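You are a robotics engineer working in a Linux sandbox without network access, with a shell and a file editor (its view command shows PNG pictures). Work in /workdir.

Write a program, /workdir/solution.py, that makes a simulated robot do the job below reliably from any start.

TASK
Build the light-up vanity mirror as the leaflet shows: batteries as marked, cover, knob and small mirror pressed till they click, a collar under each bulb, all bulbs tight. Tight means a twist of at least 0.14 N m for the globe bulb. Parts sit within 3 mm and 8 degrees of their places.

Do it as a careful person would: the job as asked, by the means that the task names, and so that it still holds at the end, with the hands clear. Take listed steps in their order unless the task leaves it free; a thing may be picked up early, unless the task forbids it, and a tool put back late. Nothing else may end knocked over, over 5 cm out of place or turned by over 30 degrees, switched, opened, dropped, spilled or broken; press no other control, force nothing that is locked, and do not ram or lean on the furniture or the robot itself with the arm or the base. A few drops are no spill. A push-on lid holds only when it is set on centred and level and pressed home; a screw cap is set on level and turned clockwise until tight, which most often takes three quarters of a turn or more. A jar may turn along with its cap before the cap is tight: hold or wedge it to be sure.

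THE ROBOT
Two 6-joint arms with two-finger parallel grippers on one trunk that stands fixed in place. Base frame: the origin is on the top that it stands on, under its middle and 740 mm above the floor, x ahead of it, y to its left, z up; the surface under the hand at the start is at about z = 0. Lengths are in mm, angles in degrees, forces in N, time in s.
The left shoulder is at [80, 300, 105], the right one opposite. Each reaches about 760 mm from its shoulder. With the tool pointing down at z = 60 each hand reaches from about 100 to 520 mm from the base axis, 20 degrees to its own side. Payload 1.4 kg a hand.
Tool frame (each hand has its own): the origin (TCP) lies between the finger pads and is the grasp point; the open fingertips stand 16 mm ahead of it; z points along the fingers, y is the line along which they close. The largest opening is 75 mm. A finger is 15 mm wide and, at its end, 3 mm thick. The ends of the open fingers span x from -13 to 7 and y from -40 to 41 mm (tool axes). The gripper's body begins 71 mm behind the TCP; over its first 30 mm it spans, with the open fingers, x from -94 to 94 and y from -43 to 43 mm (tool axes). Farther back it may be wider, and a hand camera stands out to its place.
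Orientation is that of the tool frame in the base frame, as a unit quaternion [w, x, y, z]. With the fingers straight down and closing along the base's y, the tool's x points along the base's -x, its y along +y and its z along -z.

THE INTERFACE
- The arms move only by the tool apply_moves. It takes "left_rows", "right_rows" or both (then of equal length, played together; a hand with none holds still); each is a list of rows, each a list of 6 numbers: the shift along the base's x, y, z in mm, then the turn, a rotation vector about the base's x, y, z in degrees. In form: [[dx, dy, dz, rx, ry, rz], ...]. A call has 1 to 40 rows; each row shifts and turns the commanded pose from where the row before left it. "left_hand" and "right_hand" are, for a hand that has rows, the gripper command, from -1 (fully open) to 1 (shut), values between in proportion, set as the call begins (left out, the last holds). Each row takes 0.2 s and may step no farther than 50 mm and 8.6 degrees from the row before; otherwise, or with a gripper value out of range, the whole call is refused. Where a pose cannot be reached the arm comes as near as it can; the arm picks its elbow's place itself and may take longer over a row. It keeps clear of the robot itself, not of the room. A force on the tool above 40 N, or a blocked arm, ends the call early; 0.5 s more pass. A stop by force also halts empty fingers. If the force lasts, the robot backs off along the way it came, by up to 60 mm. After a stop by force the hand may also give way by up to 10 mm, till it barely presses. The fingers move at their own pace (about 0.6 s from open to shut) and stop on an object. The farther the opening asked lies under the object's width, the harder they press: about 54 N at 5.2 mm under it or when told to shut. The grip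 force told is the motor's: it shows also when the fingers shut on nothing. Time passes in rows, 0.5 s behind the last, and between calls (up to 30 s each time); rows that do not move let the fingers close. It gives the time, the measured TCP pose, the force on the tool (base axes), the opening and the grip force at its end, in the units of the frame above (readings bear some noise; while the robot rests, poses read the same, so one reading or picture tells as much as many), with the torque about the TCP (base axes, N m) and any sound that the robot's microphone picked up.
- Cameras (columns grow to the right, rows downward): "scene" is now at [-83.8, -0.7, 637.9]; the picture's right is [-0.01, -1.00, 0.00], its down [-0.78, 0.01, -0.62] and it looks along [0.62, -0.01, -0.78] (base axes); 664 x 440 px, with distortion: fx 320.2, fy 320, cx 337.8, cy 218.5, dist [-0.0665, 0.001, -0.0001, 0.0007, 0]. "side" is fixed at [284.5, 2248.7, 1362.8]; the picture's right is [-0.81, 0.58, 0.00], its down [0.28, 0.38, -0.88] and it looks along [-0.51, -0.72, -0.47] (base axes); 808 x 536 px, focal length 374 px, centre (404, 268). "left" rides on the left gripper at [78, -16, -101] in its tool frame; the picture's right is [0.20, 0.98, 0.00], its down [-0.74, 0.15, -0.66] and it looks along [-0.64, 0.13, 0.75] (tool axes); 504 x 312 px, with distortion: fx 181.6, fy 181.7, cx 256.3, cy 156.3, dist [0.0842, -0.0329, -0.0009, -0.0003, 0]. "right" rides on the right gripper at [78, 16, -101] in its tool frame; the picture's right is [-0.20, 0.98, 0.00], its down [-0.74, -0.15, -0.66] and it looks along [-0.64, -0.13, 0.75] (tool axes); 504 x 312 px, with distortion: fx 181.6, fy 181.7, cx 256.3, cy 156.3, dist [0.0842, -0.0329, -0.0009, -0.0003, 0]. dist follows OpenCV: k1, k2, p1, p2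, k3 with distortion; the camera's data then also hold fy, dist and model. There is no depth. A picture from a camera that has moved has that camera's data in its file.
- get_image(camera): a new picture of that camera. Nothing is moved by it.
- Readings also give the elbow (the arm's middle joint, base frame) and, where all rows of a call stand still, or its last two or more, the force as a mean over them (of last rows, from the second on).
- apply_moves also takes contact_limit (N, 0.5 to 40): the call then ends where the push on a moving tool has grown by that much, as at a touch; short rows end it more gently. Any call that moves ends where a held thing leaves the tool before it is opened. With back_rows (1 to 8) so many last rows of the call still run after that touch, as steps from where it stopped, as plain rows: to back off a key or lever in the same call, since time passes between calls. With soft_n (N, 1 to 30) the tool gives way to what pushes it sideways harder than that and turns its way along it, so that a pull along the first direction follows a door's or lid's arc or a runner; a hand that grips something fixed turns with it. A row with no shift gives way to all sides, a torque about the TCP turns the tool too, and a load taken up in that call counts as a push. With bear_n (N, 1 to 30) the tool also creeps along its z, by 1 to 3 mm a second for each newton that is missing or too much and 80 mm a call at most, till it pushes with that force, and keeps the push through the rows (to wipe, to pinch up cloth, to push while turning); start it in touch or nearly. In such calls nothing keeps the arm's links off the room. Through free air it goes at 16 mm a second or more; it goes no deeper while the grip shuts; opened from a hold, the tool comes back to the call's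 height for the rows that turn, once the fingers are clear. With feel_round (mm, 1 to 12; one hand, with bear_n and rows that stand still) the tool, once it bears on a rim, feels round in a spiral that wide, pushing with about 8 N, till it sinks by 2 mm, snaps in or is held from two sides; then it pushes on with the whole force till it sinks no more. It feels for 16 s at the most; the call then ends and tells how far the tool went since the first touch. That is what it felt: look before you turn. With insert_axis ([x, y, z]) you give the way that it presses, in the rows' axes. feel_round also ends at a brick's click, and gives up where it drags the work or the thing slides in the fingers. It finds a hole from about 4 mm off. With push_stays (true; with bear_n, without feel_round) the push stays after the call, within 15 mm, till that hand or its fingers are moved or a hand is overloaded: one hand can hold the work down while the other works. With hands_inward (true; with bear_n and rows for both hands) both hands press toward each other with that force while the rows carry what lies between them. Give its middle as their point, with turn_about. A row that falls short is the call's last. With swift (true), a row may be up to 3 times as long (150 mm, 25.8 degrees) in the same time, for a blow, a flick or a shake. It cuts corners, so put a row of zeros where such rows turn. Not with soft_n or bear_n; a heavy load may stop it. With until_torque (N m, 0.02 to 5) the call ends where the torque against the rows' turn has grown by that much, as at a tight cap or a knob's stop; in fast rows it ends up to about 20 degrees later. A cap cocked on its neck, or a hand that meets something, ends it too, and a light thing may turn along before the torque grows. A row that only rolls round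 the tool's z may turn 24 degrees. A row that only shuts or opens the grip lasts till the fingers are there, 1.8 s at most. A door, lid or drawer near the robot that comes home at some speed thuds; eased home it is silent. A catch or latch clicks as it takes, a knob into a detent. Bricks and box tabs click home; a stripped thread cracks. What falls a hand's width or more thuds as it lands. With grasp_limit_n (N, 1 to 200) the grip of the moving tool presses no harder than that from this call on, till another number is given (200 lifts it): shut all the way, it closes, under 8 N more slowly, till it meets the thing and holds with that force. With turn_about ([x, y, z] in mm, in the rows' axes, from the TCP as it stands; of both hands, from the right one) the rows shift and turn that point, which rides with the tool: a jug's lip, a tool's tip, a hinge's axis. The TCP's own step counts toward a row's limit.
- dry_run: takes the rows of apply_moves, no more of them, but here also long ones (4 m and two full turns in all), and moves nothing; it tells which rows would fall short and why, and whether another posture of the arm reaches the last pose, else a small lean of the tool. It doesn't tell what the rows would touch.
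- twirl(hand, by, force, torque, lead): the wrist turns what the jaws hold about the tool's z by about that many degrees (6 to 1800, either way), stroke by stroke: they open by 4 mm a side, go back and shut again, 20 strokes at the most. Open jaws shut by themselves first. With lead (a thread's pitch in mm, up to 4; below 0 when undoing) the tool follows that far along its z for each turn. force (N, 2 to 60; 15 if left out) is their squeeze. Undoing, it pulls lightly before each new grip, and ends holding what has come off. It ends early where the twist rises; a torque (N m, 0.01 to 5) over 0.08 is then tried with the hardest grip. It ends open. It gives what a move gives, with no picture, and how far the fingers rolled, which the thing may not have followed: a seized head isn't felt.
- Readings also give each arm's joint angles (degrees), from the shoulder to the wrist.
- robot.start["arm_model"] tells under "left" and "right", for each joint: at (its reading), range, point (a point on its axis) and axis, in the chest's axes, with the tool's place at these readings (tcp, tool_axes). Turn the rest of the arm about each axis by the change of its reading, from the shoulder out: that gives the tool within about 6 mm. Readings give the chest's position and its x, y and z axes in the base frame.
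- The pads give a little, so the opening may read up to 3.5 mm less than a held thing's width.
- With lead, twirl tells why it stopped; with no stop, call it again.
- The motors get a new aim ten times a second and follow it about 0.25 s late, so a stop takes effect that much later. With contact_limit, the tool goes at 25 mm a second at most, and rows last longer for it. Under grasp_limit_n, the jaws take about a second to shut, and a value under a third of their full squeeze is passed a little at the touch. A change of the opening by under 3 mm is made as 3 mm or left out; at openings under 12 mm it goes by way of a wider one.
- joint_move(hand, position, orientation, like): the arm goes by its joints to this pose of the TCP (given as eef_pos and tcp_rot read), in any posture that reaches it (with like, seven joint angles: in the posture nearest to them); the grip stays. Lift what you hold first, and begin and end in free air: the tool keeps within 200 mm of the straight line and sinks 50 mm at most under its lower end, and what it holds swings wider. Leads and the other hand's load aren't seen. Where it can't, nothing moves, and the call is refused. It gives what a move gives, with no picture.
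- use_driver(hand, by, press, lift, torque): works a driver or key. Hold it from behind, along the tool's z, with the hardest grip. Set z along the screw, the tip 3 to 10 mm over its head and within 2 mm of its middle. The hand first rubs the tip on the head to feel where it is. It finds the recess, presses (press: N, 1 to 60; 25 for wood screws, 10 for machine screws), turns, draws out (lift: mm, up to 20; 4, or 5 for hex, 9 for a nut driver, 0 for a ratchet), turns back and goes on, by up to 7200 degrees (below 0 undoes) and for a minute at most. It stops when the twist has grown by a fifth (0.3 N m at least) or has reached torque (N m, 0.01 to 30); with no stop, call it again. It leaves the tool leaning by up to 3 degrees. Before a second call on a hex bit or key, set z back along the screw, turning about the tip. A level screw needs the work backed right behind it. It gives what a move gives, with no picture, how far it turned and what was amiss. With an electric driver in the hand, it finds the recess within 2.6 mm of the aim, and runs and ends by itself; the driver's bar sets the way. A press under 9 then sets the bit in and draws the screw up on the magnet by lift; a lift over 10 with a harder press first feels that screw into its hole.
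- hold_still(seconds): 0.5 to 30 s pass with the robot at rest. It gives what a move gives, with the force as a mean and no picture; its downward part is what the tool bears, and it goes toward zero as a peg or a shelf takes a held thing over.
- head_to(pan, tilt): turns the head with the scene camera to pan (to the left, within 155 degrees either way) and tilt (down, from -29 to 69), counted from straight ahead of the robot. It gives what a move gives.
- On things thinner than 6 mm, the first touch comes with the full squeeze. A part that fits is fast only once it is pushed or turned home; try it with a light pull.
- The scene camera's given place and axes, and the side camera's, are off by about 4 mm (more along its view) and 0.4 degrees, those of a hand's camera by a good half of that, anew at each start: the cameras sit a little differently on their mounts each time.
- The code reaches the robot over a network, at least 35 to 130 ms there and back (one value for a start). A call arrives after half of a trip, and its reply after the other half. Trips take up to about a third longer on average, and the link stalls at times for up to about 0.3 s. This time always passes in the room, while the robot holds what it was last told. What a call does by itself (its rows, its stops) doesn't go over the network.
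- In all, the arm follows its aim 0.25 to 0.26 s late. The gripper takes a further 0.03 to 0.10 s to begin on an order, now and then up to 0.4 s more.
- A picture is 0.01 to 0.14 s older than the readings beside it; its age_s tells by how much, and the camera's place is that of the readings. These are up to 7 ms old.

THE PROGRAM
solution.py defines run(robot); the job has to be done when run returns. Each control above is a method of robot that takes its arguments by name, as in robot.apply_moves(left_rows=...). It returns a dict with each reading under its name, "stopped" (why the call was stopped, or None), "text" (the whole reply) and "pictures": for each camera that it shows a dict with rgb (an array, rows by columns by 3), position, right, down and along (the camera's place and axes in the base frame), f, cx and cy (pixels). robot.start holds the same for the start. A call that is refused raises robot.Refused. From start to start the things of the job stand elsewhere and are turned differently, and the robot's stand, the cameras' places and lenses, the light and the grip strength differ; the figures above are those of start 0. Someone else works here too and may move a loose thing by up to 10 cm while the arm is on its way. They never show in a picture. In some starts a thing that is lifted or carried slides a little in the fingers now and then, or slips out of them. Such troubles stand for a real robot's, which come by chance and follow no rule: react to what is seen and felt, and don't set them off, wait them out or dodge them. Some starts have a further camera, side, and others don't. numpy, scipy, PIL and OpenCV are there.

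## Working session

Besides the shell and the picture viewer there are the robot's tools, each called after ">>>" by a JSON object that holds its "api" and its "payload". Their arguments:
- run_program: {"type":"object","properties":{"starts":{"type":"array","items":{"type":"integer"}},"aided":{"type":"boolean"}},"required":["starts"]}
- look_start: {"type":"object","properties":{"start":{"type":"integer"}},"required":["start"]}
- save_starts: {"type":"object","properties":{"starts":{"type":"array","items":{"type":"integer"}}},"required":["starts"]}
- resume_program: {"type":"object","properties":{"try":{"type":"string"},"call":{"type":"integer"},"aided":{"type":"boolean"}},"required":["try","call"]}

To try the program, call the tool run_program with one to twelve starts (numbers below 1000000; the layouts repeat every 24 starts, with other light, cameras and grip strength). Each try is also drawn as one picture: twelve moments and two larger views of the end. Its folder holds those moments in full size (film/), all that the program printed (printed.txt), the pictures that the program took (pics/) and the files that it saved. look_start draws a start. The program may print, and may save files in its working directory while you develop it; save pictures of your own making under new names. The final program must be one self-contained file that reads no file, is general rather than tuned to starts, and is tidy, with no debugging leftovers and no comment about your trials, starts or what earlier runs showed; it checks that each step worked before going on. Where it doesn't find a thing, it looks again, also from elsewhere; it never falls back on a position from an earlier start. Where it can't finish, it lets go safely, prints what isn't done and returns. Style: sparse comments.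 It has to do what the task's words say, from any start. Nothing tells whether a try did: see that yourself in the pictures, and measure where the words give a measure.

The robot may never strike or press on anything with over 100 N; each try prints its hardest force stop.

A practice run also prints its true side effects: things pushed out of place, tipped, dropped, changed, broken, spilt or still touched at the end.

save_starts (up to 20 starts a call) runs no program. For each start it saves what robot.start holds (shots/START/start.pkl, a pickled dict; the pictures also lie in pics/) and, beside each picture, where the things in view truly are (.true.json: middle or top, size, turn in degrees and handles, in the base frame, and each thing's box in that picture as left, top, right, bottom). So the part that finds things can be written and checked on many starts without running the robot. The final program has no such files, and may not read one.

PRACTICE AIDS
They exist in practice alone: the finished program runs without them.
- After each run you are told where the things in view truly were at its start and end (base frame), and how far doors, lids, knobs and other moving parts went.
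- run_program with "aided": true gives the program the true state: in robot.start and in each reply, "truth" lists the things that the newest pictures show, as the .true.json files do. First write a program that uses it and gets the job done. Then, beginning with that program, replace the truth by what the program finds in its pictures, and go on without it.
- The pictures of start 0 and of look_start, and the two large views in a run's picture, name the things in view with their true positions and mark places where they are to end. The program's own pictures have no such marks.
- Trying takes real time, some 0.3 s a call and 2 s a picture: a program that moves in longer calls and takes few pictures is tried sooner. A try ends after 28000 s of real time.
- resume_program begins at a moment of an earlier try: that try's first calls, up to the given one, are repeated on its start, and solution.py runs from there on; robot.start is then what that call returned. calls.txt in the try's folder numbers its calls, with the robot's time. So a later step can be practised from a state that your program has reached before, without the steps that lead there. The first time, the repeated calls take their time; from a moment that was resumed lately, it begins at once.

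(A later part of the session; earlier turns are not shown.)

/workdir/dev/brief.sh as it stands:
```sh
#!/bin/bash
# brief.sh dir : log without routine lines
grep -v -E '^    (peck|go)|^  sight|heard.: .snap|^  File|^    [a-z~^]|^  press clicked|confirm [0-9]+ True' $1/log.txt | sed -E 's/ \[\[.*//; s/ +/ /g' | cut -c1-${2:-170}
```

```bash
cd /workdir; for s in 18 7; do echo "#### $s"; dev/brief.sh runs/034_start$s 150 | grep -v -E '^ (spot|weigh|shut|resync)|^MB|^== seat'; done
```

```text
#### 18
SCAN 741 call 60 cov87(95,408,19) col85(170,298,19) bat82(32,-376,14) col81(-229,239,9) bat78(28,-310,16) bul74(171,-256,29) kno73(-39,-292,17) bul71(
PLAN battery left cost 16 spread 34 tilts 1 0 [ 27.9 -310.5 16.2 88.9 0.7] -> [-100. -28. 37.] 0s call 60
PLAN battery left cost 17 spread 34 tilts 10 10 [-121.4 -436.1 15. 37.3 0. ] -> [-100. 32. 37.] 0s call 86
RELAY battery left cost 31 spread 70 tilts 2 0 [ 33.1 -376.2 15.5 -5.5 1.6] -> [-198.1 -0. 7. ] 5s call 112
PLAN battery left cost 18 spread 34 tilts 0 0 [-198.1 -0. 7. -119.1 0. ] -> [-100. 92. 37.] 0s call 131
PRINT trying again: no cover could be taken
DRAG cover left [ 90.9 409.9 17.6 1.9 1.2] [-110. 0. 0.] call 165
PRINT trying again: no cover could be taken
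SCAN 136 call 187 col86(171,299,19) cov81(-5,406,19) bul67(103,344,29) bul63(109,279,30)
DRAG cover left [ -5.6 407.3 16.9 0.8 1. ] [-55. -95.3 0. ] call 189
PRINT trying again: no cover could be taken
SCAN 158 call 211 bul72(103,345,29) cov61(-54,323,21) col57(-15,286,19)
PRINT trying again: no cover could be taken
PLAN cover left cost 190 spread 41 tilts 37 38 [-53.8 322.6 20.5 7.4 1.4] -> [-100. 32. 40.] 0s call 215
PLAN knob left cost 6 spread 46 tilts 1 0 [ -38.7 -291.6 16.9 0.7 1.3] -> [-100. -115. 39.] 0s call 257
PRINT trying again: the knob is gone
SCAN 115 call 275 kno87(-64,-342,19) bul73(74,-240,57) bul71(96,-313,30) col64(-117,-301,19)
PLAN knob left cost 6 spread 46 tilts 0 0 [ -63.8 -342.2 18.6 0.7 0.3] -> [-100. -115. 39.] 0s call 275
PLAN small mirror left cost 5 spread 75 tilts 10 10 [ 144.2 -443.6 15. 2. 1.8] -> [-22. -62. 40.] 0s call 307
PLAN collar left cost 23 spread 64 tilts 9 10 [-116.3 -300.8 19.1 0.7 2.1] -> [ 97. 138. 39.] 0s call 337
PLAN collar left cost 8 spread 64 tilts 10 10 [-229. 238.7 9.2 -1.6 1. ] -> [ 97. -138. 39.] 0s call 361
PLAN collar left cost 14 spread 64 tilts 10 10 [ 210.7 -357.8 18.1 0.9 1.1] -> [ 26. 138. 39.] 0s call 387
PLAN collar left cost 32 spread 64 tilts 31 30 [-14.1 285.5 18.7 6.3 1. ] -> [ 26. -138. 39.] 0s call 415
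PLAN collar left cost 9 spread 64 tilts 9 0 [ 39.5 -452.2 15.5 0.6 8.6] -> [-45. 138. 39.] 0s call 447
PRINT trying again: no collar could be taken
DRAG collar left [170.1 299.2 16.9 0.7 1. ] [ 27.5 -47.6 0. ] call 487
PRINT trying again: no collar could be taken
SCAN 105 call 507 col81(185,263,16) bul64(108,280,29) bul63(104,346,27)
PRINT trying again: no collar could be taken
DRAG collar left [184.9 263.3 17.3 5.2 0.6] [-84.3 -70.7 0. ] call 513
PRINT trying again: no collar could be taken
SCAN 143 call 535 bul72(103,344,29) col63(109,199,18) bul61(108,282,30)
PLAN collar left cost 35 spread 64 tilts 32 30 [109.2 199.4 18.4 6.7 1.7] -> [ -45. -138. 39.] 0s call 535
PLAN bulb left cost 20 spread 60 tilts 25 25 [ 75.3 -240.7 56.8 0.7 0. ] -> [ 97. 138. 78.] 1s call 559
 screw True 1150 idle 0.04 7 4 6 5 5 9 1 8 27 24 23 true [97, 138, 65] y28 t0
PLAN bulb left cost 34 spread 60 tilts 15 55 [ 97.3 -313.7 29.6 77.2 69.9] -> [ 97. -138. 78.] 1s call 644
 screw True 1150 idle 0.03 10 15 8 7 7 7 24 37 27 true [98, -138, 66] y30 t0
RELAY bulb left cost 35 spread 60 tilts 14 0 [ 171. -256. 29.4 99.5 73.6] -> [ -39.8 -360.5 28. ] 31s call 723
PLAN bulb left cost 30 spread 60 tilts 33 40 [ -40.1 -360.3 28. -105.9 73.5] -> [ 26. 138. 78.] 0s call 741
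 call 818 apply_moves {'left hand out of reach, approached as far as the arm can': "row 1 (row 1: the arm can't take that pose from this posture; shor
PRINT trying again: the left arm was stopped: out of reach
 screw True 1225 idle 0.05 32 32 true [25, 137, 65] y-87 t0
PLAN bulb left cost 43 spread 60 tilts 54 5 [ 103.2 344.3 39.6 -115.9 50.8] -> [ 26. -138. 78.] 23s call 843
PRINT trying again: the bulb lies otherwise
RELAY bulb left cost 57 spread 49 tilts 36 27 [-239.9 380.4 21.6 -103.8 73. ] -> [ -40.7 -360.3 28. ] 16s call 853
PLAN bulb left cost 26 spread 60 tilts 33 40 [ -40.7 -360.3 28. -85.6 73.5] -> [ 26. -138. 78.] 0s call 871
 screw True 1430 idle 0.03 10 6 9 7 7 6 23 32 20 12 19 20 19 25 21 24 26 true [26, -139, 66] y-21 t0
RELAY bulb left cost 80 spread 49 tilts 33 15 [107.4 282.9 29.6 104.6 72.2] -> [ -39.3 -359.6 28. ] 7s call 977
PLAN bulb left cost 29 spread 60 tilts 33 40 [ -39.3 -359.6 28. -55.5 73.5] -> [-45. 138. 78.] 0s call 996
 call 1076 apply_moves {'left hand out of reach, approached as far as the arm can': "row 1 (row 1: the arm can't take that pose from this posture; sho
PRINT trying again: the left arm was stopped: out of reach
 screw True 1255 idle 0.02 33 32 true [-47, 136, 65] y-63 t0
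RELAY bulb left cost 72 spread 49 tilts 38 26 [ 106.1 343.9 28.7 -111.6 73.3] -> [ 20. -360.4 28. ] 9s call 1098
PRINT trying again: out of reach
PLAN bulb left cost 48 spread 50 tilts 41 40 [ 106.1 344.4 32.9 -127.8 62.6] -> [ -45. -138. 78.] 9s call 1108
PRINT trying again: no hold on the bulb
SCAN 108 call 1136 bul55(109,354,27)
RELAY bulb left cost 82 spread 49 tilts 47 15 [108.9 353.5 28. 156.7 71.9] -> [-195.6 62. 20. ] 9s call 1136
PLAN bulb left cost 36 spread 50 tilts 28 45 [-195.6 62. 20. -135.6 73.5] -> [ -45. -138. 78.] 9s call 1154
 screw True 1150 idle 0.07 8 8 8 11 3 9 24 33 30 true [-46, -140, 66] y96 t0
PRINT the mirror is built
END call 1231 clock 2451.0 real 3495 cpu 189 MB 368
#### 7
SCAN 800 call 63 kno84(10,-385,16) col76(-198,429,8) col74(-75,-339,18) col73(152,364,16) bat70(-128,-462,8) bul69(188,-319,29) bul68(75,-240,58) bat6
PLAN battery right cost 17 spread 34 tilts 0 0 [ -82.5 -497.6 7. 168.2 0. ] -> [-100. -28. 37.] 0s call 63
PLAN battery right cost 21 spread 34 tilts 14 10 [ 19.8 -451.8 7.2 176.1 0.3] -> [-100. 32. 37.] 0s call 90
RELAY battery right cost 27 spread 34 tilts 14 10 [-129.4 -461.5 7.5 -15. 0.4] -> [-220. -179.3 7. ] 8s call 120
PLAN battery left cost 18 spread 34 tilts 10 0 [-220. -179.3 7. -0. 10. ] -> [-100. 92. 37.] 0s call 138
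PLAN cover left cost 17 spread 50 tilts 1 0 [ -7.3 398. 18.8 -0.2 0.6] -> [-100. 32. 40.] 0s call 167
PLAN knob right cost 5 spread 46 tilts 1 0 [ 8.8 -385.7 16.2 -0.1 0.6] -> [-100. -115. 39.] 0s call 208
PLAN small mirror right cost 5 spread 75 tilts 10 10 [ 108.7 -318.4 16.4 -6.3 0.8] -> [-22. -62. 40.] 0s call 238
PLAN collar left cost 6 spread 64 tilts 1 0 [-195. 429.1 9.1 0.3 0.6] -> [ 97. 138. 39.] 1s call 270
PLAN collar right cost 9 spread 64 tilts 11 10 [ -75.7 -339. 17.9 -0.5 1.1] -> [ 97. -138. 39.] 1s call 301
PLAN collar left cost 5 spread 64 tilts 2 0 [ 55.7 286.9 17.5 -0.7 2.1] -> [ 26. 138. 39.] 0s call 326
PLAN collar right cost 6 spread 64 tilts 1 0 [ -10. -319.1 17.6 -0.2 1.5] -> [ 26. -138. 39.] 0s call 351
PLAN collar left cost 6 spread 64 tilts 1 0 [153. 363.8 17.2 0.4 1.1] -> [-45. 138. 39.] 0s call 389
PLAN collar right cost 6 spread 64 tilts 6 0 [ 184.5 -451.6 17.5 5.5 6.4] -> [ -45. -138. 39.] 0s call 414
PLAN bulb left cost 20 spread 60 tilts 30 30 [ -9. -241.5 58.1 -0.1 0. ] -> [ 97. 138. 78.] 1s call 440
 screw True 1150 idle 0.01 6 6 2 12 7 9 40 32 24 true [97, 138, 66] y28 t0
PLAN bulb right cost 14 spread 60 tilts 20 20 [ 75.8 -240. 57.9 0.3 0.1] -> [ 97. -138. 78.] 1s call 515
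 screw True 1150 idle -0.01 7 12 5 6 0 3 29 31 37 true [97, -138, 66] y123 t0
RELAY bulb left cost 31 spread 60 tilts 2 0 [ 29.3 187.2 41.5 -90.8 72.1] -> [-63.8 340.7 28. ] 9s call 594
PLAN bulb left cost 28 spread 60 tilts 33 40 [-62.4 340.9 28. 150.1 73.5] -> [ 26. 138. 78.] 0s call 613
 screw True 1150 idle 0.06 14 11 7 2 8 -9 24 25 26 true [26, 138, 66] y-50 t0
RELAY bulb right cost 30 spread 60 tilts 14 0 [ 188.9 -318.3 29.4 -54. 71.8] -> [ 21.6 -378.7 28. ] 12s call 687
PLAN bulb right cost 26 spread 60 tilts 33 40 [ 21.6 -378.7 28. -133.1 73.5] -> [ 26. -138. 78.] 0s call 706
 screw True 1395 idle 0.05 9 7 7 0 8 7 26 37 17 50 22 24 23 22 40 31 true [26, -139, 66] y16 t0
RELAY bulb left cost 31 spread 60 tilts 2 0 [-171.1 265.7 24.4 -119.2 72. ] -> [-62.8 340.8 28. ] 8s call 809
PLAN bulb left cost 27 spread 60 tilts 33 40 [-62.8 340.8 28. 150.3 73.5] -> [-45. 138. 78.] 0s call 828
 call 903 apply_moves {'left hand out of reach, approached as far as the arm can': "row 1 (row 1: the arm can't take that pose from this posture; shor
PRINT trying again: the left arm was stopped: out of reach
 screw True 1255 idle 0.04 21 23 38 true [-45, 138, 65] y114 t0
PLAN bulb left cost 44 spread 50 tilts 31 55 [178.4 284.3 28. 63.7 71.4] -> [ -45. -138. 78.] 11s call 929
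PRINT trying again: the frame is not where it was
SCAN 93 call 959 bul70(177,285,27)
RELAY bulb left cost 44 spread 60 tilts 3 0 [176.9 284.5 28. 63.8 71.1] -> [-221. 0.3 20. ] 11s call 959
 call 962 apply_moves {'left hand out of reach, approached as far as the arm can': "row 1 (row 1: the arm can't take that pose from this posture; shor
PRINT trying again: the left arm was stopped: out of reach
PLAN bulb left cost 49 spread 50 tilts 18 60 [176.9 284.9 28. 63.8 71.1] -> [ -45. -138. 78.] 10s call 968
PRINT trying again: the frame is not where it was
SCAN 92 call 1002 bul77(178,283,27)
RELAY bulb left cost 47 spread 60 tilts 3 0 [178.4 282.9 28. 63.2 70.6] -> [-219.4 -180.4 20. ] 10s call 1002
RELAY bulb right cost 36 spread 60 tilts 0 0 [-219.4 -180.4 20. 0.3 73.5] -> [ 22.1 -378.7 28. ] 10s call 1020
PLAN bulb right cost 27 spread 60 tilts 28 45 [ 22.1 -378.7 28. -89.7 73.5] -> [ -45. -138. 78.] 10s call 1039
 screw True 1255 idle 0.00 5 2 11 9 5 9 29 17 21 15 25 26 true [-46, -138, 66] y20 t0
PRINT the mirror is built
END call 1129 clock 2301.8 real 3308 cpu 155 MB 426
```

```bash
cd /workdir && for s in 11 20; do echo "#### $s"; dev/brief.sh runs/034_start$s 150 | grep -v -E '^ (spot|weigh|shut|resync)|^MB|^== seat'; done
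```

```text
#### 11
SCAN 805 call 64 col78(-80,-353,18) kno76(39,-433,18) col72(-91,-477,11) bat72(-9,-318,16) bul72(171,269,30) bul71(-95,-240,57) col70(-28,305,18) sma7
PLAN battery right cost 26 spread 34 tilts 19 20 [ 1.3 -389.2 16.1 -90.3 1. ] -> [-100. -28. 37.] 0s call 64
PLAN battery right cost 29 spread 34 tilts 21 28 [ -7.5 -457.3 15.3 106.8 0.8] -> [-100. 32. 37.] 0s call 93
 press NO CLICK 6 [-102.2 35.2 39.7 -89.8 0.7]
RELAY battery right cost 20 spread 34 tilts 7 0 [ -9.1 -318.7 15.9 144.8 7.2] -> [-179.8 -220.4 7. ] 8s call 140
PLAN battery left cost 17 spread 34 tilts 0 0 [-180. -220.3 7. -90.3 0. ] -> [-100. 92. 37.] 0s call 158
PLAN cover left cost 19 spread 50 tilts 11 0 [-16.1 395.2 20. 0.3 11.2] -> [-100. 32. 40.] 0s call 202
PLAN knob right cost 8 spread 46 tilts 10 10 [ 39. -433.3 18.1 0. 0.5] -> [-100. -115. 39.] 0s call 315
PLAN small mirror right cost 14 spread 75 tilts 21 20 [ 112.3 -399.5 17.9 -2.5 1.4] -> [-22. -62. 40.] 0s call 347
PLAN collar left cost 7 spread 64 tilts 1 0 [-27.1 305.1 17.6 1.5 0.7] -> [ 97. 138. 39.] 1s call 376
PLAN collar left cost 8 spread 64 tilts 2 0 [ 54.3 316.7 17.3 2.5 1.6] -> [ 97. -138. 39.] 1s call 406
PLAN collar left cost 17 spread 64 tilts 20 20 [ -80.2 -352.5 18.3 -1. 0.8] -> [ 26. 138. 39.] 0s call 430
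PLAN collar right cost 8 spread 64 tilts 9 10 [ -91.3 -476.8 10.6 5.1 0.8] -> [ 26. -138. 39.] 0s call 454
PRINT trying again: the frame is not where it was
SCAN 84 call 485 col74(-91,-477,10)
PLAN collar right cost 12 spread 64 tilts 11 10 [ 187. -395.5 19.4 -0.2 0.9] -> [ 26. -138. 39.] 0s call 485
PLAN collar left cost 5 spread 64 tilts 4 0 [-75.4 451.5 17.6 -2.4 3.8] -> [-45. 138. 39.] 0s call 509
PRINT trying again: the collar lies otherwise
PLAN collar left cost 10 spread 64 tilts 7 10 [-75.5 449.7 14.9 -2.4 16.2] -> [-45. 138. 39.] 0s call 520
PLAN collar right cost 8 spread 64 tilts 9 10 [ -91. -476.9 9.8 0.4 1. ] -> [ -45. -138. 39.] 0s call 544
PLAN bulb left cost 16 spread 60 tilts 15 15 [ -93.4 -239.9 57. -0.4 0. ] -> [ 97. 138. 78.] 1s call 570
 screw True 1395 idle 0.01 7 4 7 5 5 4 34 9 14 13 7 8 19 13 22 21 true [97, 138, 66] y44 t0
PLAN bulb left cost 34 spread 60 tilts 38 35 [-193.4 306.4 20. -170.9 73.4] -> [ 97. -138. 78.] 1s call 673
 screw True 1150 idle 0.02 6 8 10 7 7 8 6 37 26 39 true [97, -137, 66] y-74 t0
RELAY bulb left cost 39 spread 60 tilts 17 14 [ 172.5 267.9 30.1 -175. 70.9] -> [-103.3 360.6 28. ] 9s call 752
PLAN bulb left cost 28 spread 60 tilts 38 35 [-103.3 360.6 28. 106.2 73.5] -> [ 26. 138. 78.] 1s call 770
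 call 903 apply_moves {'stopped in row 9 (left hand)': 'the held thing left the tool; the commanded pose is now the measured one'}
PRINT trying again: the left arm was stopped: stopped in row 9 (left hand): the held thing left the tool; the commanded pose is now the measured one
 screw True 1745 idle -0.02 17 42 19 true [26, 139, 65] y106 t0
RELAY bulb right cost 30 spread 60 tilts 2 0 [ 52.5 -311.1 31. 159.9 71.8] -> [-199.3 -280.9 20. ] 10s call 929
PLAN bulb right cost 27 spread 60 tilts 33 40 [-198.8 -281. 20. -60.2 73.5] -> [ 26. -138. 78.] 0s call 948
 screw True 1150 idle -0.02 5 6 6 6 5 6 28 39 32 true [26, -137, 66] y31 t0
RELAY bulb left cost 31 spread 60 tilts 0 0 [ 39.6 458.6 26. 125.4 73.7] -> [-105.1 360.4 28. ] 8s call 1024
PRINT trying again: the bulb lies otherwise
RELAY bulb left cost 36 spread 60 tilts 7 15 [ 42. 455.6 22.3 136.3 83.7] -> [-245.7 419.1 20. ] 7s call 1033
PLAN bulb left cost 32 spread 60 tilts 18 55 [-245.7 419.1 20. 43.2 73.5] -> [-45. 138. 78.] 0s call 1051
 screw True 1395 idle 0.03 5 5 3 3 7 5 23 43 18 16 18 15 12 14 69 72 true [-46, 138, 66] y-89 t0
RELAY bulb right cost 36 spread 60 tilts 20 15 [ 183.6 -318.9 31.1 49.2 74.2] -> [-197.5 -280. 20. ] 10s call 1182
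PLAN bulb right cost 30 spread 60 tilts 18 55 [-197.5 -280. 20. 73.2 73.5] -> [ -45. -138. 78.] 0s call 1201
PRINT trying again: the frame is not where it was
SCAN 104 call 1233 bul49(-200,-281,20)
PLAN bulb right cost 28 spread 60 tilts 21 50 [-200. -280.6 20. 21.2 71.2] -> [ -45. -138. 78.] 0s call 1233
 screw True 1150 idle 0.03 8 6 4 8 6 9 25 31 36 true [-46, -137, 66] y35 t0
PRINT the mirror is built
END call 1315 clock 2485.5 real 3706 cpu 110 MB 418
#### 20
SCAN 801 call 61 bat87(-98,-466,9) col85(164,-434,17) col80(-128,-312,18) col80(33,333,17) col78(-10,-318,18) col78(-164,369,13) col77(112,306,16) sma
PLAN battery right cost 18 spread 34 tilts 0 0 [ -89.2 -386. 15. 105.8 0.1] -> [-100. -28. 37.] 0s call 61
PLAN battery right cost 35 spread 34 tilts 10 10 [ -97.3 -466. 8.6 27.4 0.6] -> [-100. 32. 37.] 0s call 89
RELAY battery right cost 20 spread 34 tilts 3 0 [ -16.9 -482.5 7.9 5. 2.8] -> [-200.1 -199.7 7. ] 9s call 126
PLAN battery left cost 19 spread 34 tilts 0 0 [-199.7 -200. 7. 30.7 0. ] -> [-100. 92. 37.] 0s call 144
PLAN cover left cost 19 spread 50 tilts 1 0 [104.1 415.6 19. 166.5 1.2] -> [-100. 32. 40.] 0s call 175
PLAN knob right cost 5 spread 46 tilts 1 0 [ 39.1 -350. 17.1 0.4 1.1] -> [-100. -115. 39.] 0s call 213
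PLAN small mirror right cost 5 spread 75 tilts 10 10 [ 158.6 -337.4 16.5 -3. 0.2] -> [-22. -62. 40.] 0s call 242
PLAN collar left cost 7 spread 64 tilts 1 0 [ 33.1 334.1 17.3 0.6 0.7] -> [ 97. 138. 39.] 1s call 269
PRINT trying again: the collar is gone
SCAN 111 call 288 col74(100,365,18) col49(110,306,21) bul48(169,256,28) bul36(-57,456,21) bul21(-32,201,31)
PLAN collar left cost 8 spread 64 tilts 10 0 [-163.9 369.9 12.8 1.6 10. ] -> [ 97. 138. 39.] 1s call 288
PLAN collar right cost 8 spread 64 tilts 10 10 [ -8.9 -317.8 18.1 0.9 0.1] -> [ 97. -138. 39.] 1s call 313
PLAN collar left cost 7 spread 64 tilts 1 0 [ 99.3 364.6 18.4 0.7 1. ] -> [ 26. 138. 39.] 1s call 339
PLAN collar right cost 6 spread 64 tilts 1 0 [-127.4 -312.3 18.1 1.3 1. ] -> [ 26. -138. 39.] 0s call 364
PLAN collar left cost 5 spread 64 tilts 9 0 [109.5 306.6 20.7 2.7 8.5] -> [-45. 138. 39.] 0s call 393
PLAN collar right cost 6 spread 64 tilts 11 10 [ 163.6 -434.4 17.4 0.7 1. ] -> [ -45. -138. 39.] 0s call 418
PLAN bulb left cost 16 spread 60 tilts 25 25 [ -94.5 -238.9 57.4 0.7 0.1] -> [ 97. 138. 78.] 1s call 443
 screw True 1150 idle 0.06 8 6 10 4 6 8 27 37 39 true [98, 138, 66] y62 t0
RELAY bulb right cost 32 spread 60 tilts 14 0 [ 195. -244.7 29. 127.2 72.4] -> [ -38.9 -380. 28. ] 15s call 523
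PLAN bulb right cost 27 spread 60 tilts 38 35 [ -39.5 -380. 28. -75.8 73.5] -> [ 97. -138. 78.] 1s call 542
 screw True 1150 idle 0.03 5 7 5 1 8 7 26 31 47 true [97, -138, 66] y60 t0
PLAN bulb left cost 36 spread 60 tilts 35 40 [167.5 255.8 28.3 131. 73.2] -> [ 26. 138. 78.] 38s call 616
PRINT trying again: the bulb lies otherwise
RELAY bulb right cost 48 spread 49 tilts 15 0 [ 49.8 -190.5 29.4 142.9 71.5] -> [-200.2 -200.6 20. ] 13s call 627
PLAN bulb left cost 34 spread 60 tilts 18 55 [-200.1 -200.7 20. 74.2 73.5] -> [ 26. 138. 78.] 1s call 646
 screw True 1150 idle 0.04 2 3 8 11 7 8 24 33 29 true [26, 138, 66] y-62 t0
RELAY bulb left cost 47 spread 49 tilts 26 13 [179.4 248.5 28. 141.1 72.2] -> [-200.2 -200.7 20. ] 12s call 722
PLAN bulb right cost 32 spread 60 tilts 33 40 [-200.2 -200.7 20. 16.6 73.5] -> [ 26. -138. 78.] 0s call 740
 screw True 1150 idle 0.04 10 5 7 13 5 7 31 35 38 true [25, -138, 66] y3 t0
RELAY bulb left cost 28 spread 60 tilts 0 0 [-58.2 455.4 25.6 25.1 74.2] -> [-80. 339.1 28. ] 19s call 819
PRINT trying again: the bulb lies otherwise
RELAY bulb left cost 31 spread 60 tilts 1 0 [-58.5 456.6 26.2 32.4 73.3] -> [-40. 379.2 28. ] 18s call 830
PLAN bulb left cost 26 spread 60 tilts 33 40 [-40. 379.2 28. 77.4 73.5] -> [-45. 138. 78.] 0s call 848
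 screw True 1150 idle 0.03 7 9 7 7 5 7 28 24 23 true [-45, 138, 66] y-76 t0
PRINT trying again: no bulb could be taken
RELAY bulb left cost 85 spread 49 tilts 14 14 [-32.2 200. 30.7 -20.4 74.6] -> [-200. -200.8 20. ] 11s call 928
PRINT trying again: the bulb is gone
SCAN 111 call 944 bul46(-76,186,41)
RELAY bulb left cost 45 spread 49 tilts 20 14 [-76. 186.4 41.3 165.9 75. ] -> [-200.2 -200.6 20. ] 12s call 944
PRINT trying again: the bulb lies otherwise
RELAY bulb left cost 50 spread 49 tilts 9 29 [-76.1 186.3 47. 163.8 54.3] -> [-200. -200.8 20. ] 11s call 956
PRINT trying again: the bulb lies otherwise
PLAN bulb left cost 22 spread 60 tilts 29 25 [-76.1 186.8 59.7 153.3 54.3] -> [ -45. -138. 78.] 11s call 968
PRINT trying again: the bulb lies otherwise
SCAN 944 call 1011 bul55(-76,186,41)
RELAY bulb left cost 48 spread 60 tilts 29 0 [-75.9 185.7 41.7 -91.2 73.3] -> [-219.4 -80.7 20. ] 10s call 1011
PRINT trying again: the bulb lies otherwise
PLAN bulb left cost 51 spread 50 tilts 15 45 [ -77.6 185.1 42.8 -101.5 52.1] -> [ -45. -138. 78.] 12s call 1022
PRINT trying again: the frame is not where it was
SCAN 116 call 1106 bul32(-74,188,31)
PLAN bulb left cost 35 spread 60 tilts 23 50 [-74. 188. 48.2 81. 73.3] -> [ -45. -138. 78.] 10s call 1106
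PRINT trying again: the bulb lies otherwise
RELAY bulb left cost 62 spread 49 tilts 45 14 [-76.9 187.8 35.2 -31.5 102.8] -> [-199.7 -200.5 20. ] 11s call 1116
PRINT trying again: the bulb lies otherwise
RELAY bulb left cost 55 spread 49 tilts 19 29 [-75.2 186.2 48.2 144.7 65.9] -> [-219.6 -140.4 20. ] 10s call 1126
PRINT trying again: the bulb is gone
SCAN 116 call 1140 bul78(-76,187,41)
SCAN 1625 call 1190 bul42(-77,186,39)
PLAN bulb left cost 29 spread 60 tilts 33 40 [-76.5 185.9 48.7 101.5 72.6] -> [ -45. -138. 78.] 0s call 1190
PRINT trying again: the bulb lies otherwise
PLAN bulb left cost 33 spread 60 tilts 24 50 [-76.5 186.2 47.7 99.2 74.1] -> [ -45. -138. 78.] 0s call 1201
PRINT trying again: the bulb lies otherwise
RELAY bulb left cost 57 spread 60 tilts 45 14 [-76.4 186.7 37.6 -80.1 102.8] -> [-199.8 -200.4 20. ] 12s call 1211
PLAN bulb right cost 34 spread 60 tilts 23 50 [-199.8 -200.3 20. 47.2 73.5] -> [ -45. -138. 78.] 9s call 1230
PRINT trying again: the bulb lies otherwise
RELAY bulb right cost 40 spread 49 tilts 3 0 [-201.8 -199. 20.1 145.2 73.3] -> [ 59.7 -400.8 28. ] 8s call 1242
PLAN bulb right cost 29 spread 60 tilts 40 35 [ 59.7 -400.8 28. 146.2 73.5] -> [ -45. -138. 78.] 8s call 1261
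 screw True 1150 idle 0.03 6 10 7 9 8 11 32 37 40 true [-46, -138, 66] y-175 t0
PRINT the mirror is built
END call 1340 clock 2825.2 real 3865 cpu 362 MB 464
```

```bash
cd /workdir; ls; wc -l src/*.py; cat dev/mk.sh
```

```text
dev
log.txt
pics
runs
shots
solution.py
src
start0
v
  140 src/a_geom.py
  164 src/b_arm.py
  145 src/c_room.py
  203 src/d_sight.py
  163 src/e_parts.py
  123 src/e_pfind.py
  305 src/f_bench.py
   97 src/f_find.py
  153 src/g_plan.py
  326 src/h_hands.py
  191 src/i_job.py
 2010 total
#!/bin/bash
# mk.sh [extra python line]
cd /workdir; cat src/[a-z]_*.py dev/harness.py > solution.py; [ -n "$1" ] && echo "$1" >> solution.py; python -c "import ast;ast.parse(open('solution.py').read())"
```

```bash
cd /workdir; cat src/a_geom.py src/b_arm.py
```

```text
import collections
import contextlib
import copy
import itertools

import cv2
import numpy as np
from scipy.spatial.transform import Rotation

X, Y, Z = np.eye(3)
norm = np.linalg.norm


# ---------------------------------------------------------------- geometry

def unit(v):
    return v / np.maximum(norm(v, axis=-1, keepdims=True), 1e-9)


def pose(p=(0, 0, 0), R=np.eye(3)):
    p, R = np.asarray(p, float), np.asarray(R, float)
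    T = np.zeros(np.broadcast_shapes(p.shape[:-1], R.shape[:-2]) + (4, 4))
    T[..., :3, :3], T[..., :3, 3], T[..., 3, 3] = R, p, 1
    return T


def turn(axis, degrees):
    v = np.radians(np.asarray(degrees, float))[..., None] * np.asarray(axis, float)
    R = Rotation.from_rotvec(v.reshape(-1, 3)).as_matrix()
    return pose(R=R.reshape(v.shape[:-1] + (3, 3)))


def inv(T):
    R = np.swapaxes(T[..., :3, :3], -1, -2)
    return pose(-np.einsum('...ij,...j->...i', R, T[..., :3, 3]), R)


def apply(T, points):
    return np.asarray(points, float) @ np.swapaxes(T[..., :3, :3], -1, -2) + T[..., None, :3, 3]


def gap(A, B):
    """Shift and turn (base axes) that take pose B to pose A."""
    spin = Rotation.from_matrix(A[:3, :3] @ B[:3, :3].T).as_rotvec(degrees=True)
    return np.r_[A[:3, 3] - B[:3, 3], spin]


def moved(T, step):
    return pose(T[:3, 3] + step[..., :3], turn(step[..., 3:], 1)[..., :3, :3] @ T[:3, :3])


def raised(T, height):
    return pose(np.multiply.outer(height, Z)) @ T


def angle(a, b):
    return np.degrees(np.arccos(np.clip((unit(a) * unit(b)).sum(-1), -1, 1)))


def heading(v):
    return np.degrees(np.arctan2(v[..., 1], v[..., 0]))


def wrap(degrees):
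    return (degrees + 180) % 360 - 180


def circle(count):
    a = np.arange(count) * 2 * np.pi / count
    return np.c_[np.cos(a), np.sin(a), 0 * a]


def along(p, axis):
    """A pose at p whose z is the given axis."""
    z = unit(np.asarray(axis, float))
    y = unit(np.cross(z, X if abs(z[2]) > .9 else Z))
    return pose(p, np.c_[np.cross(y, z), y, z])


# -------------------------------------------------------------- kinematics

CHAIN = [((0, 0, 0), Z), ((20, 0, 105), Y), ((0, 0, 264), Y), ((245, 0, 60), Y),
         ((74, 0, 0), Z), ((0, 0, 0), X)]
AXES = np.array([axis for _, axis in CHAIN])
FLANGE = pose((166.3, 0, -44), [[0, 0, 1], [0, 1, 0], [-1, 0, 0]])
LOW = np.array([-145, -88, -70, -88, -88, -118.])
HIGH = np.array([145, 118, 85, 88, 88, 118.])
MASSES = [(1, 1.47, (0, 0, 132)), (2, .98, (122, 0, 30)), (3, .47, (37, 0, 0)),
          (4, .4, (40, 0, 0)), (5, .75, (71, 0, -4))]


def links(a):
    """Frames of the six joints and of the tool, in the arm's own base."""
    a = np.asarray(a, float)
    T, frames = np.eye(4), []
    for i, (offset, axis) in enumerate(CHAIN):
        T = T @ pose(offset) @ turn(axis, a[..., i])
        frames.append(T)
    return np.stack(frames + [T @ FLANGE], -3)


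def forward(a):
    return links(a)[..., 6, :, :]


def inverse(T):
    """Joint angles for tool poses; NaN where the arm is too short."""
    T = T @ inv(FLANGE)
    w = T[..., :3, 3]
    a1 = heading(w)
    M = (turn(Z, -a1) @ T)[..., :3, :3]
    pitch = np.arctan2(-M[..., 2, 0], M[..., 0, 0]) % (2 * np.pi)
    pitch = np.where(pitch > 1.25 * np.pi, pitch - 2 * np.pi, pitch)
    a5 = np.arcsin(np.clip(M[..., 1, 0], -1, 1))
    a6 = np.arctan2(-M[..., 1, 2], M[..., 1, 1])
    r = np.hypot(w[..., 0], w[..., 1]) - 20 - 74 * np.cos(pitch)
    h = w[..., 2] - 105 + 74 * np.sin(pitch)
    upper, fore = 264, np.hypot(245, 60)
    c = (r * r + h * h - upper ** 2 - fore ** 2) / (2 * upper * fore)
    bend = np.arccos(np.where(abs(c) <= 1, c, np.nan))
    a2 = np.arctan2(r, h) - np.arctan2(fore * np.sin(bend), upper + fore * np.cos(bend))
    a3 = bend - np.arctan2(245, 60)
    return np.stack([a1, *np.degrees([a2, a3, pitch - a2 - a3, a5, a6])], -1)


def jacobian(a):
    """Tool shift (mm) and turn (degrees) for a degree of each joint."""
    F = links(a)
    axes = np.einsum('kij,kj->ki', F[:6, :3, :3], AXES)
    return np.vstack([np.radians(np.cross(axes, F[6, :3, 3] - F[:6, :3, 3])).T, axes.T])


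def weight_torque(a):
    F = links(a)
    axes = np.einsum('kij,kj->ki', F[:6, :3, :3], AXES)
    torque = np.zeros(6)
    for link, mass, centre in MASSES:
        lever = apply(F[link], [centre]) - F[:link + 1, :3, 3]
        torque[:link + 1] += mass * 9.81e-3 * (np.cross(lever, -Z) * axes[:link + 1]).sum(1)
    return torque


# -------------------------------------------------------------------- arms

STIFFNESS = np.radians([80, 80, 80, 10, 10, 10])
FRICTION = np.array([.26, .22, .22, .5, .4, .4])
HOME = np.array([0, -25, 5, 70, 0, 0.])
# Joint offsets, compliance, backlash, base shift, base tilt, camera shift, camera turn.
ERROR_MEAN = np.r_[[0] * 6, [.05] * 3, [.23] * 3, [.14] * 6, 0, 0, 0, 0, -.7, [0] * 6]
ERROR_SD = np.r_[[1.5] * 6, [.022] * 3, [.05] * 3, [.045] * 6, 8, 3, 2, .25, .45, [2] * 3, [.18] * 3]


def stretch(a):
    """From 0 to 1 as the elbow straightens, where the readings grow less reliable."""
    return np.maximum(0, -32 - a[..., 2]) / 44


class Trouble(Exception):
    pass


class Arm:
    """One arm. Angles and poses are true ones, corrected by the estimated errors."""

    def __init__(self, robot, name, errors):
        self.robot, self.name, self.errors = robot, name, errors
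        side = 1 if name == 'right' else -1
        self.signs = np.array([side, 1, 1, 1, -side, side])
        model, chest = robot.start['arm_model'][name], robot.start['chest position']
        self.foot = pose(np.add(model['point'][0], chest) * [1, 1, 0])
        shot = robot.start['pictures'][name]
        eye = pose(shot['position'], Rotation.from_matrix(
            np.c_[shot['right'], shot['down'], shot['along']]).as_matrix())
        self.lens = [shot[k] for k in ('f', 'fy', 'cx', 'cy', 'dist')]
        self.size, self.white = shot['rgb'].shape[:2], np.full(3, 200, np.float32)
        self.home = HOME - [25 * side, 0, 0, 0, 0, 0]
        self.held, self.fix, self.bias, self.clicked = None, np.eye(4), np.zeros(3), False
        self.drag = np.c_[FRICTION, np.zeros(6)]
        self.drag_doubt = np.tile(np.diag([.12, .25]) ** 2, (6, 1, 1))
        self.take(robot.start)
        self.command = self.read.copy()
        self.given_mount = inv(self.foot @ forward(self.read)) @ eye

    def take(self, reply):
        self.reply = reply
        get = lambda key: np.array(reply[f'{self.name}_{key}'], float)
        a = (get('joint angles')[[0, 1, 3, 4, 5, 6]] - [0, 0, 90, 0, 90, 0]) * self.signs
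        T = pose(get('eef_pos'), Rotation.from_quat(np.roll(get('tcp_rot'), -1)).as_matrix())
        J = jacobian(a)
        self.read = a + np.linalg.solve(J.T @ J + np.eye(6), J.T @ gap(T, self.foot @ forward(a)))
        self.opening = float(get('opening'))
        heard = str(reply.get('heard'))
        self.clicked = 'snap' in heard or 'click' in heard or self.clicked and 'pop' not in heard

    def twist(self, torque, errors):
        slack = np.tanh(torque / [.33, .33, .33, .11, .11, .11])
        return errors[:6] + errors[6:12] * torque + errors[12:18] * slack

    def base(self, errors=None):
        errors = self.errors if errors is None else errors
        return moved(self.foot, np.r_[errors[18:23], 0])

    def mount(self, errors=None):
        errors = self.errors if errors is None else errors
        return moved(self.given_mount, errors[23:29])

    def state(self):
        """Read angles and the torque that the joints carry."""
        return self.read, weight_torque(self.read + self.errors[:6]) - self.effort()

    def effort(self):
        """The motors' torque beyond the weight. A stretched elbow strays from its command unloaded."""
        lead = self.command - self.read - self.drag[:, 1]
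        stray = (lead[2] - np.clip(lead[2], -.5, .5)) * (self.read[2] < -30)
        return STIFFNESS * (lead - stray * np.array([0, -.49, 1, -.51, 0, 0]))

    def angles(self):
        read, torque = self.state()
        return read + self.twist(torque, self.errors)

    def tool(self, a=None):
        return self.base() @ forward(self.angles() if a is None else a)

    def camera(self, state, errors):
        a = state[0] + self.twist(state[1], errors)
        return self.base(errors) @ forward(a) @ self.mount(errors)

    def solve(self, T):
        return inverse(inv(self.base()) @ T)

    def margin(self, a):
        read = a - self.errors[:6]
        return np.nan_to_num(np.minimum(read - LOW, HIGH - read).min(-1), nan=-99)

    def aim(self, a, lead=0, push=None):
        """The command that holds the joints at a against friction and an outer force."""
        effort = STIFFNESS * lead
        if push is not None:
            effort = effort + np.degrees(jacobian(a)[:3].T @ push) / 1000
        command = a - self.twist(weight_torque(a) - effort, self.errors) + effort / STIFFNESS + self.drag[:, 1]
        return np.clip(command, LOW + .3, HIGH - .3)

    def send(self, commands, **options):
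        rows = []
        for command in commands:
            row = gap(forward(command), forward(self.command))
            parts = int(max(norm(row[:3]) / 49.5, norm(row[3:]) / 8.5)) + 1
            rows += [(row / parts).tolist()] * parts
            self.command = command
        for i in range(0, len(rows), 40):
            self.take(self.robot.apply_moves(**{f'{self.name}_rows': rows[i:i + 40]}, **options))
            if self.reply['stopped'] or any('out of reach' in key for key in self.reply):
                self.command = self.read.copy()
                raise Trouble(f'the {self.name} arm was stopped: {self.reply["stopped"] or "out of reach"}')

    def resync(self):
        """Set the commanded pose anew; rows only shift it, and a stop of either arm alters it."""
        T = self.foot @ forward(self.command)
        with contextlib.suppress(self.robot.Refused):
            self.take(self.robot.joint_move(
                hand=self.name, position=T[:3, 3].tolist(), like=list(self.reply[f'{self.name}_joint angles']),
                orientation=np.roll(Rotation.from_matrix(T[:3, :3]).as_quat(), 1).tolist()))

    def friction(self, a):
        return self.drag[:, 0] + .05 * abs(weight_torque(a))

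    def learn(self, motion):
        """Update each moving joint's friction and sag from how far it trails in free air."""
        surprise = self.effort() / STIFFNESS - np.sign(motion[-1]) * self.friction(self.read)
        self.drag[:, 1] *= .97
        steady = (abs(motion[-1]) > .06) & (abs(motion[-3:].sum(0)) > .7)
        for j in np.flatnonzero(steady & (abs(surprise) < .9) & (self.read[2] > -35)):
            h, P = np.array([np.sign(motion[-1, j]), 1]), self.drag_doubt[j] + np.diag([.01, .03]) ** 2
            gain = P @ h / (h @ P @ h + .14 ** 2)
            self.drag[j] += gain * surprise[j]
            self.drag_doubt[j] = P - np.outer(gain, h @ P)

    def glide(self, route, step=32, spin=7, push=None, rest=0, **options):
        """Pass through joint angles, slowing at the end and leading the friction."""
        route = np.vstack([self.angles(), route])
        T = forward(route)
        sizes = [max(norm(g[:3]) / step, norm(g[3:]) / spin, abs(d).max() / spin)
                 for g, d in zip(map(gap, T[1:], T), np.diff(route, axis=0))]
        marks = np.r_[0, np.cumsum(np.maximum(sizes, 1e-6))]
        total = marks[-1]
        count = int(np.ceil(total + (2 if total > 2 else 0)))
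        while True:
            speed = np.minimum(np.minimum(np.arange(count) + .8, np.arange(count, 0, -1) - .5), 2.2)
            at = np.cumsum(speed) / speed.sum() * total
            path = np.array([np.interp(at, marks, column) for column in route.T]).T
            motion = np.diff(np.vstack([route[0], path]), axis=0)
            leads = self.friction(path[-1]) * np.clip(motion / .03, -1, 1)
            commands = [self.aim(a, lead, push) for a, lead in zip(path, leads)]
            T = forward([self.command] + commands)
            if all(norm(g[:3]) < 49 and norm(g[3:]) < 8.5 for g in map(gap, T[1:], T)):
                self.send(commands + commands[-1:] * rest, **options)
                return motion
            count += 1 + count // 8

    def straight(self, T, start=None):
        start = self.tool() if start is None else start
        g = gap(T, start)
        count = int(max(norm(g[:3]) / 12, norm(g[3:]) / 5)) + 1
        return self.solve(np.array([moved(start, g * k / count) for k in range(1, count + 1)]))
```

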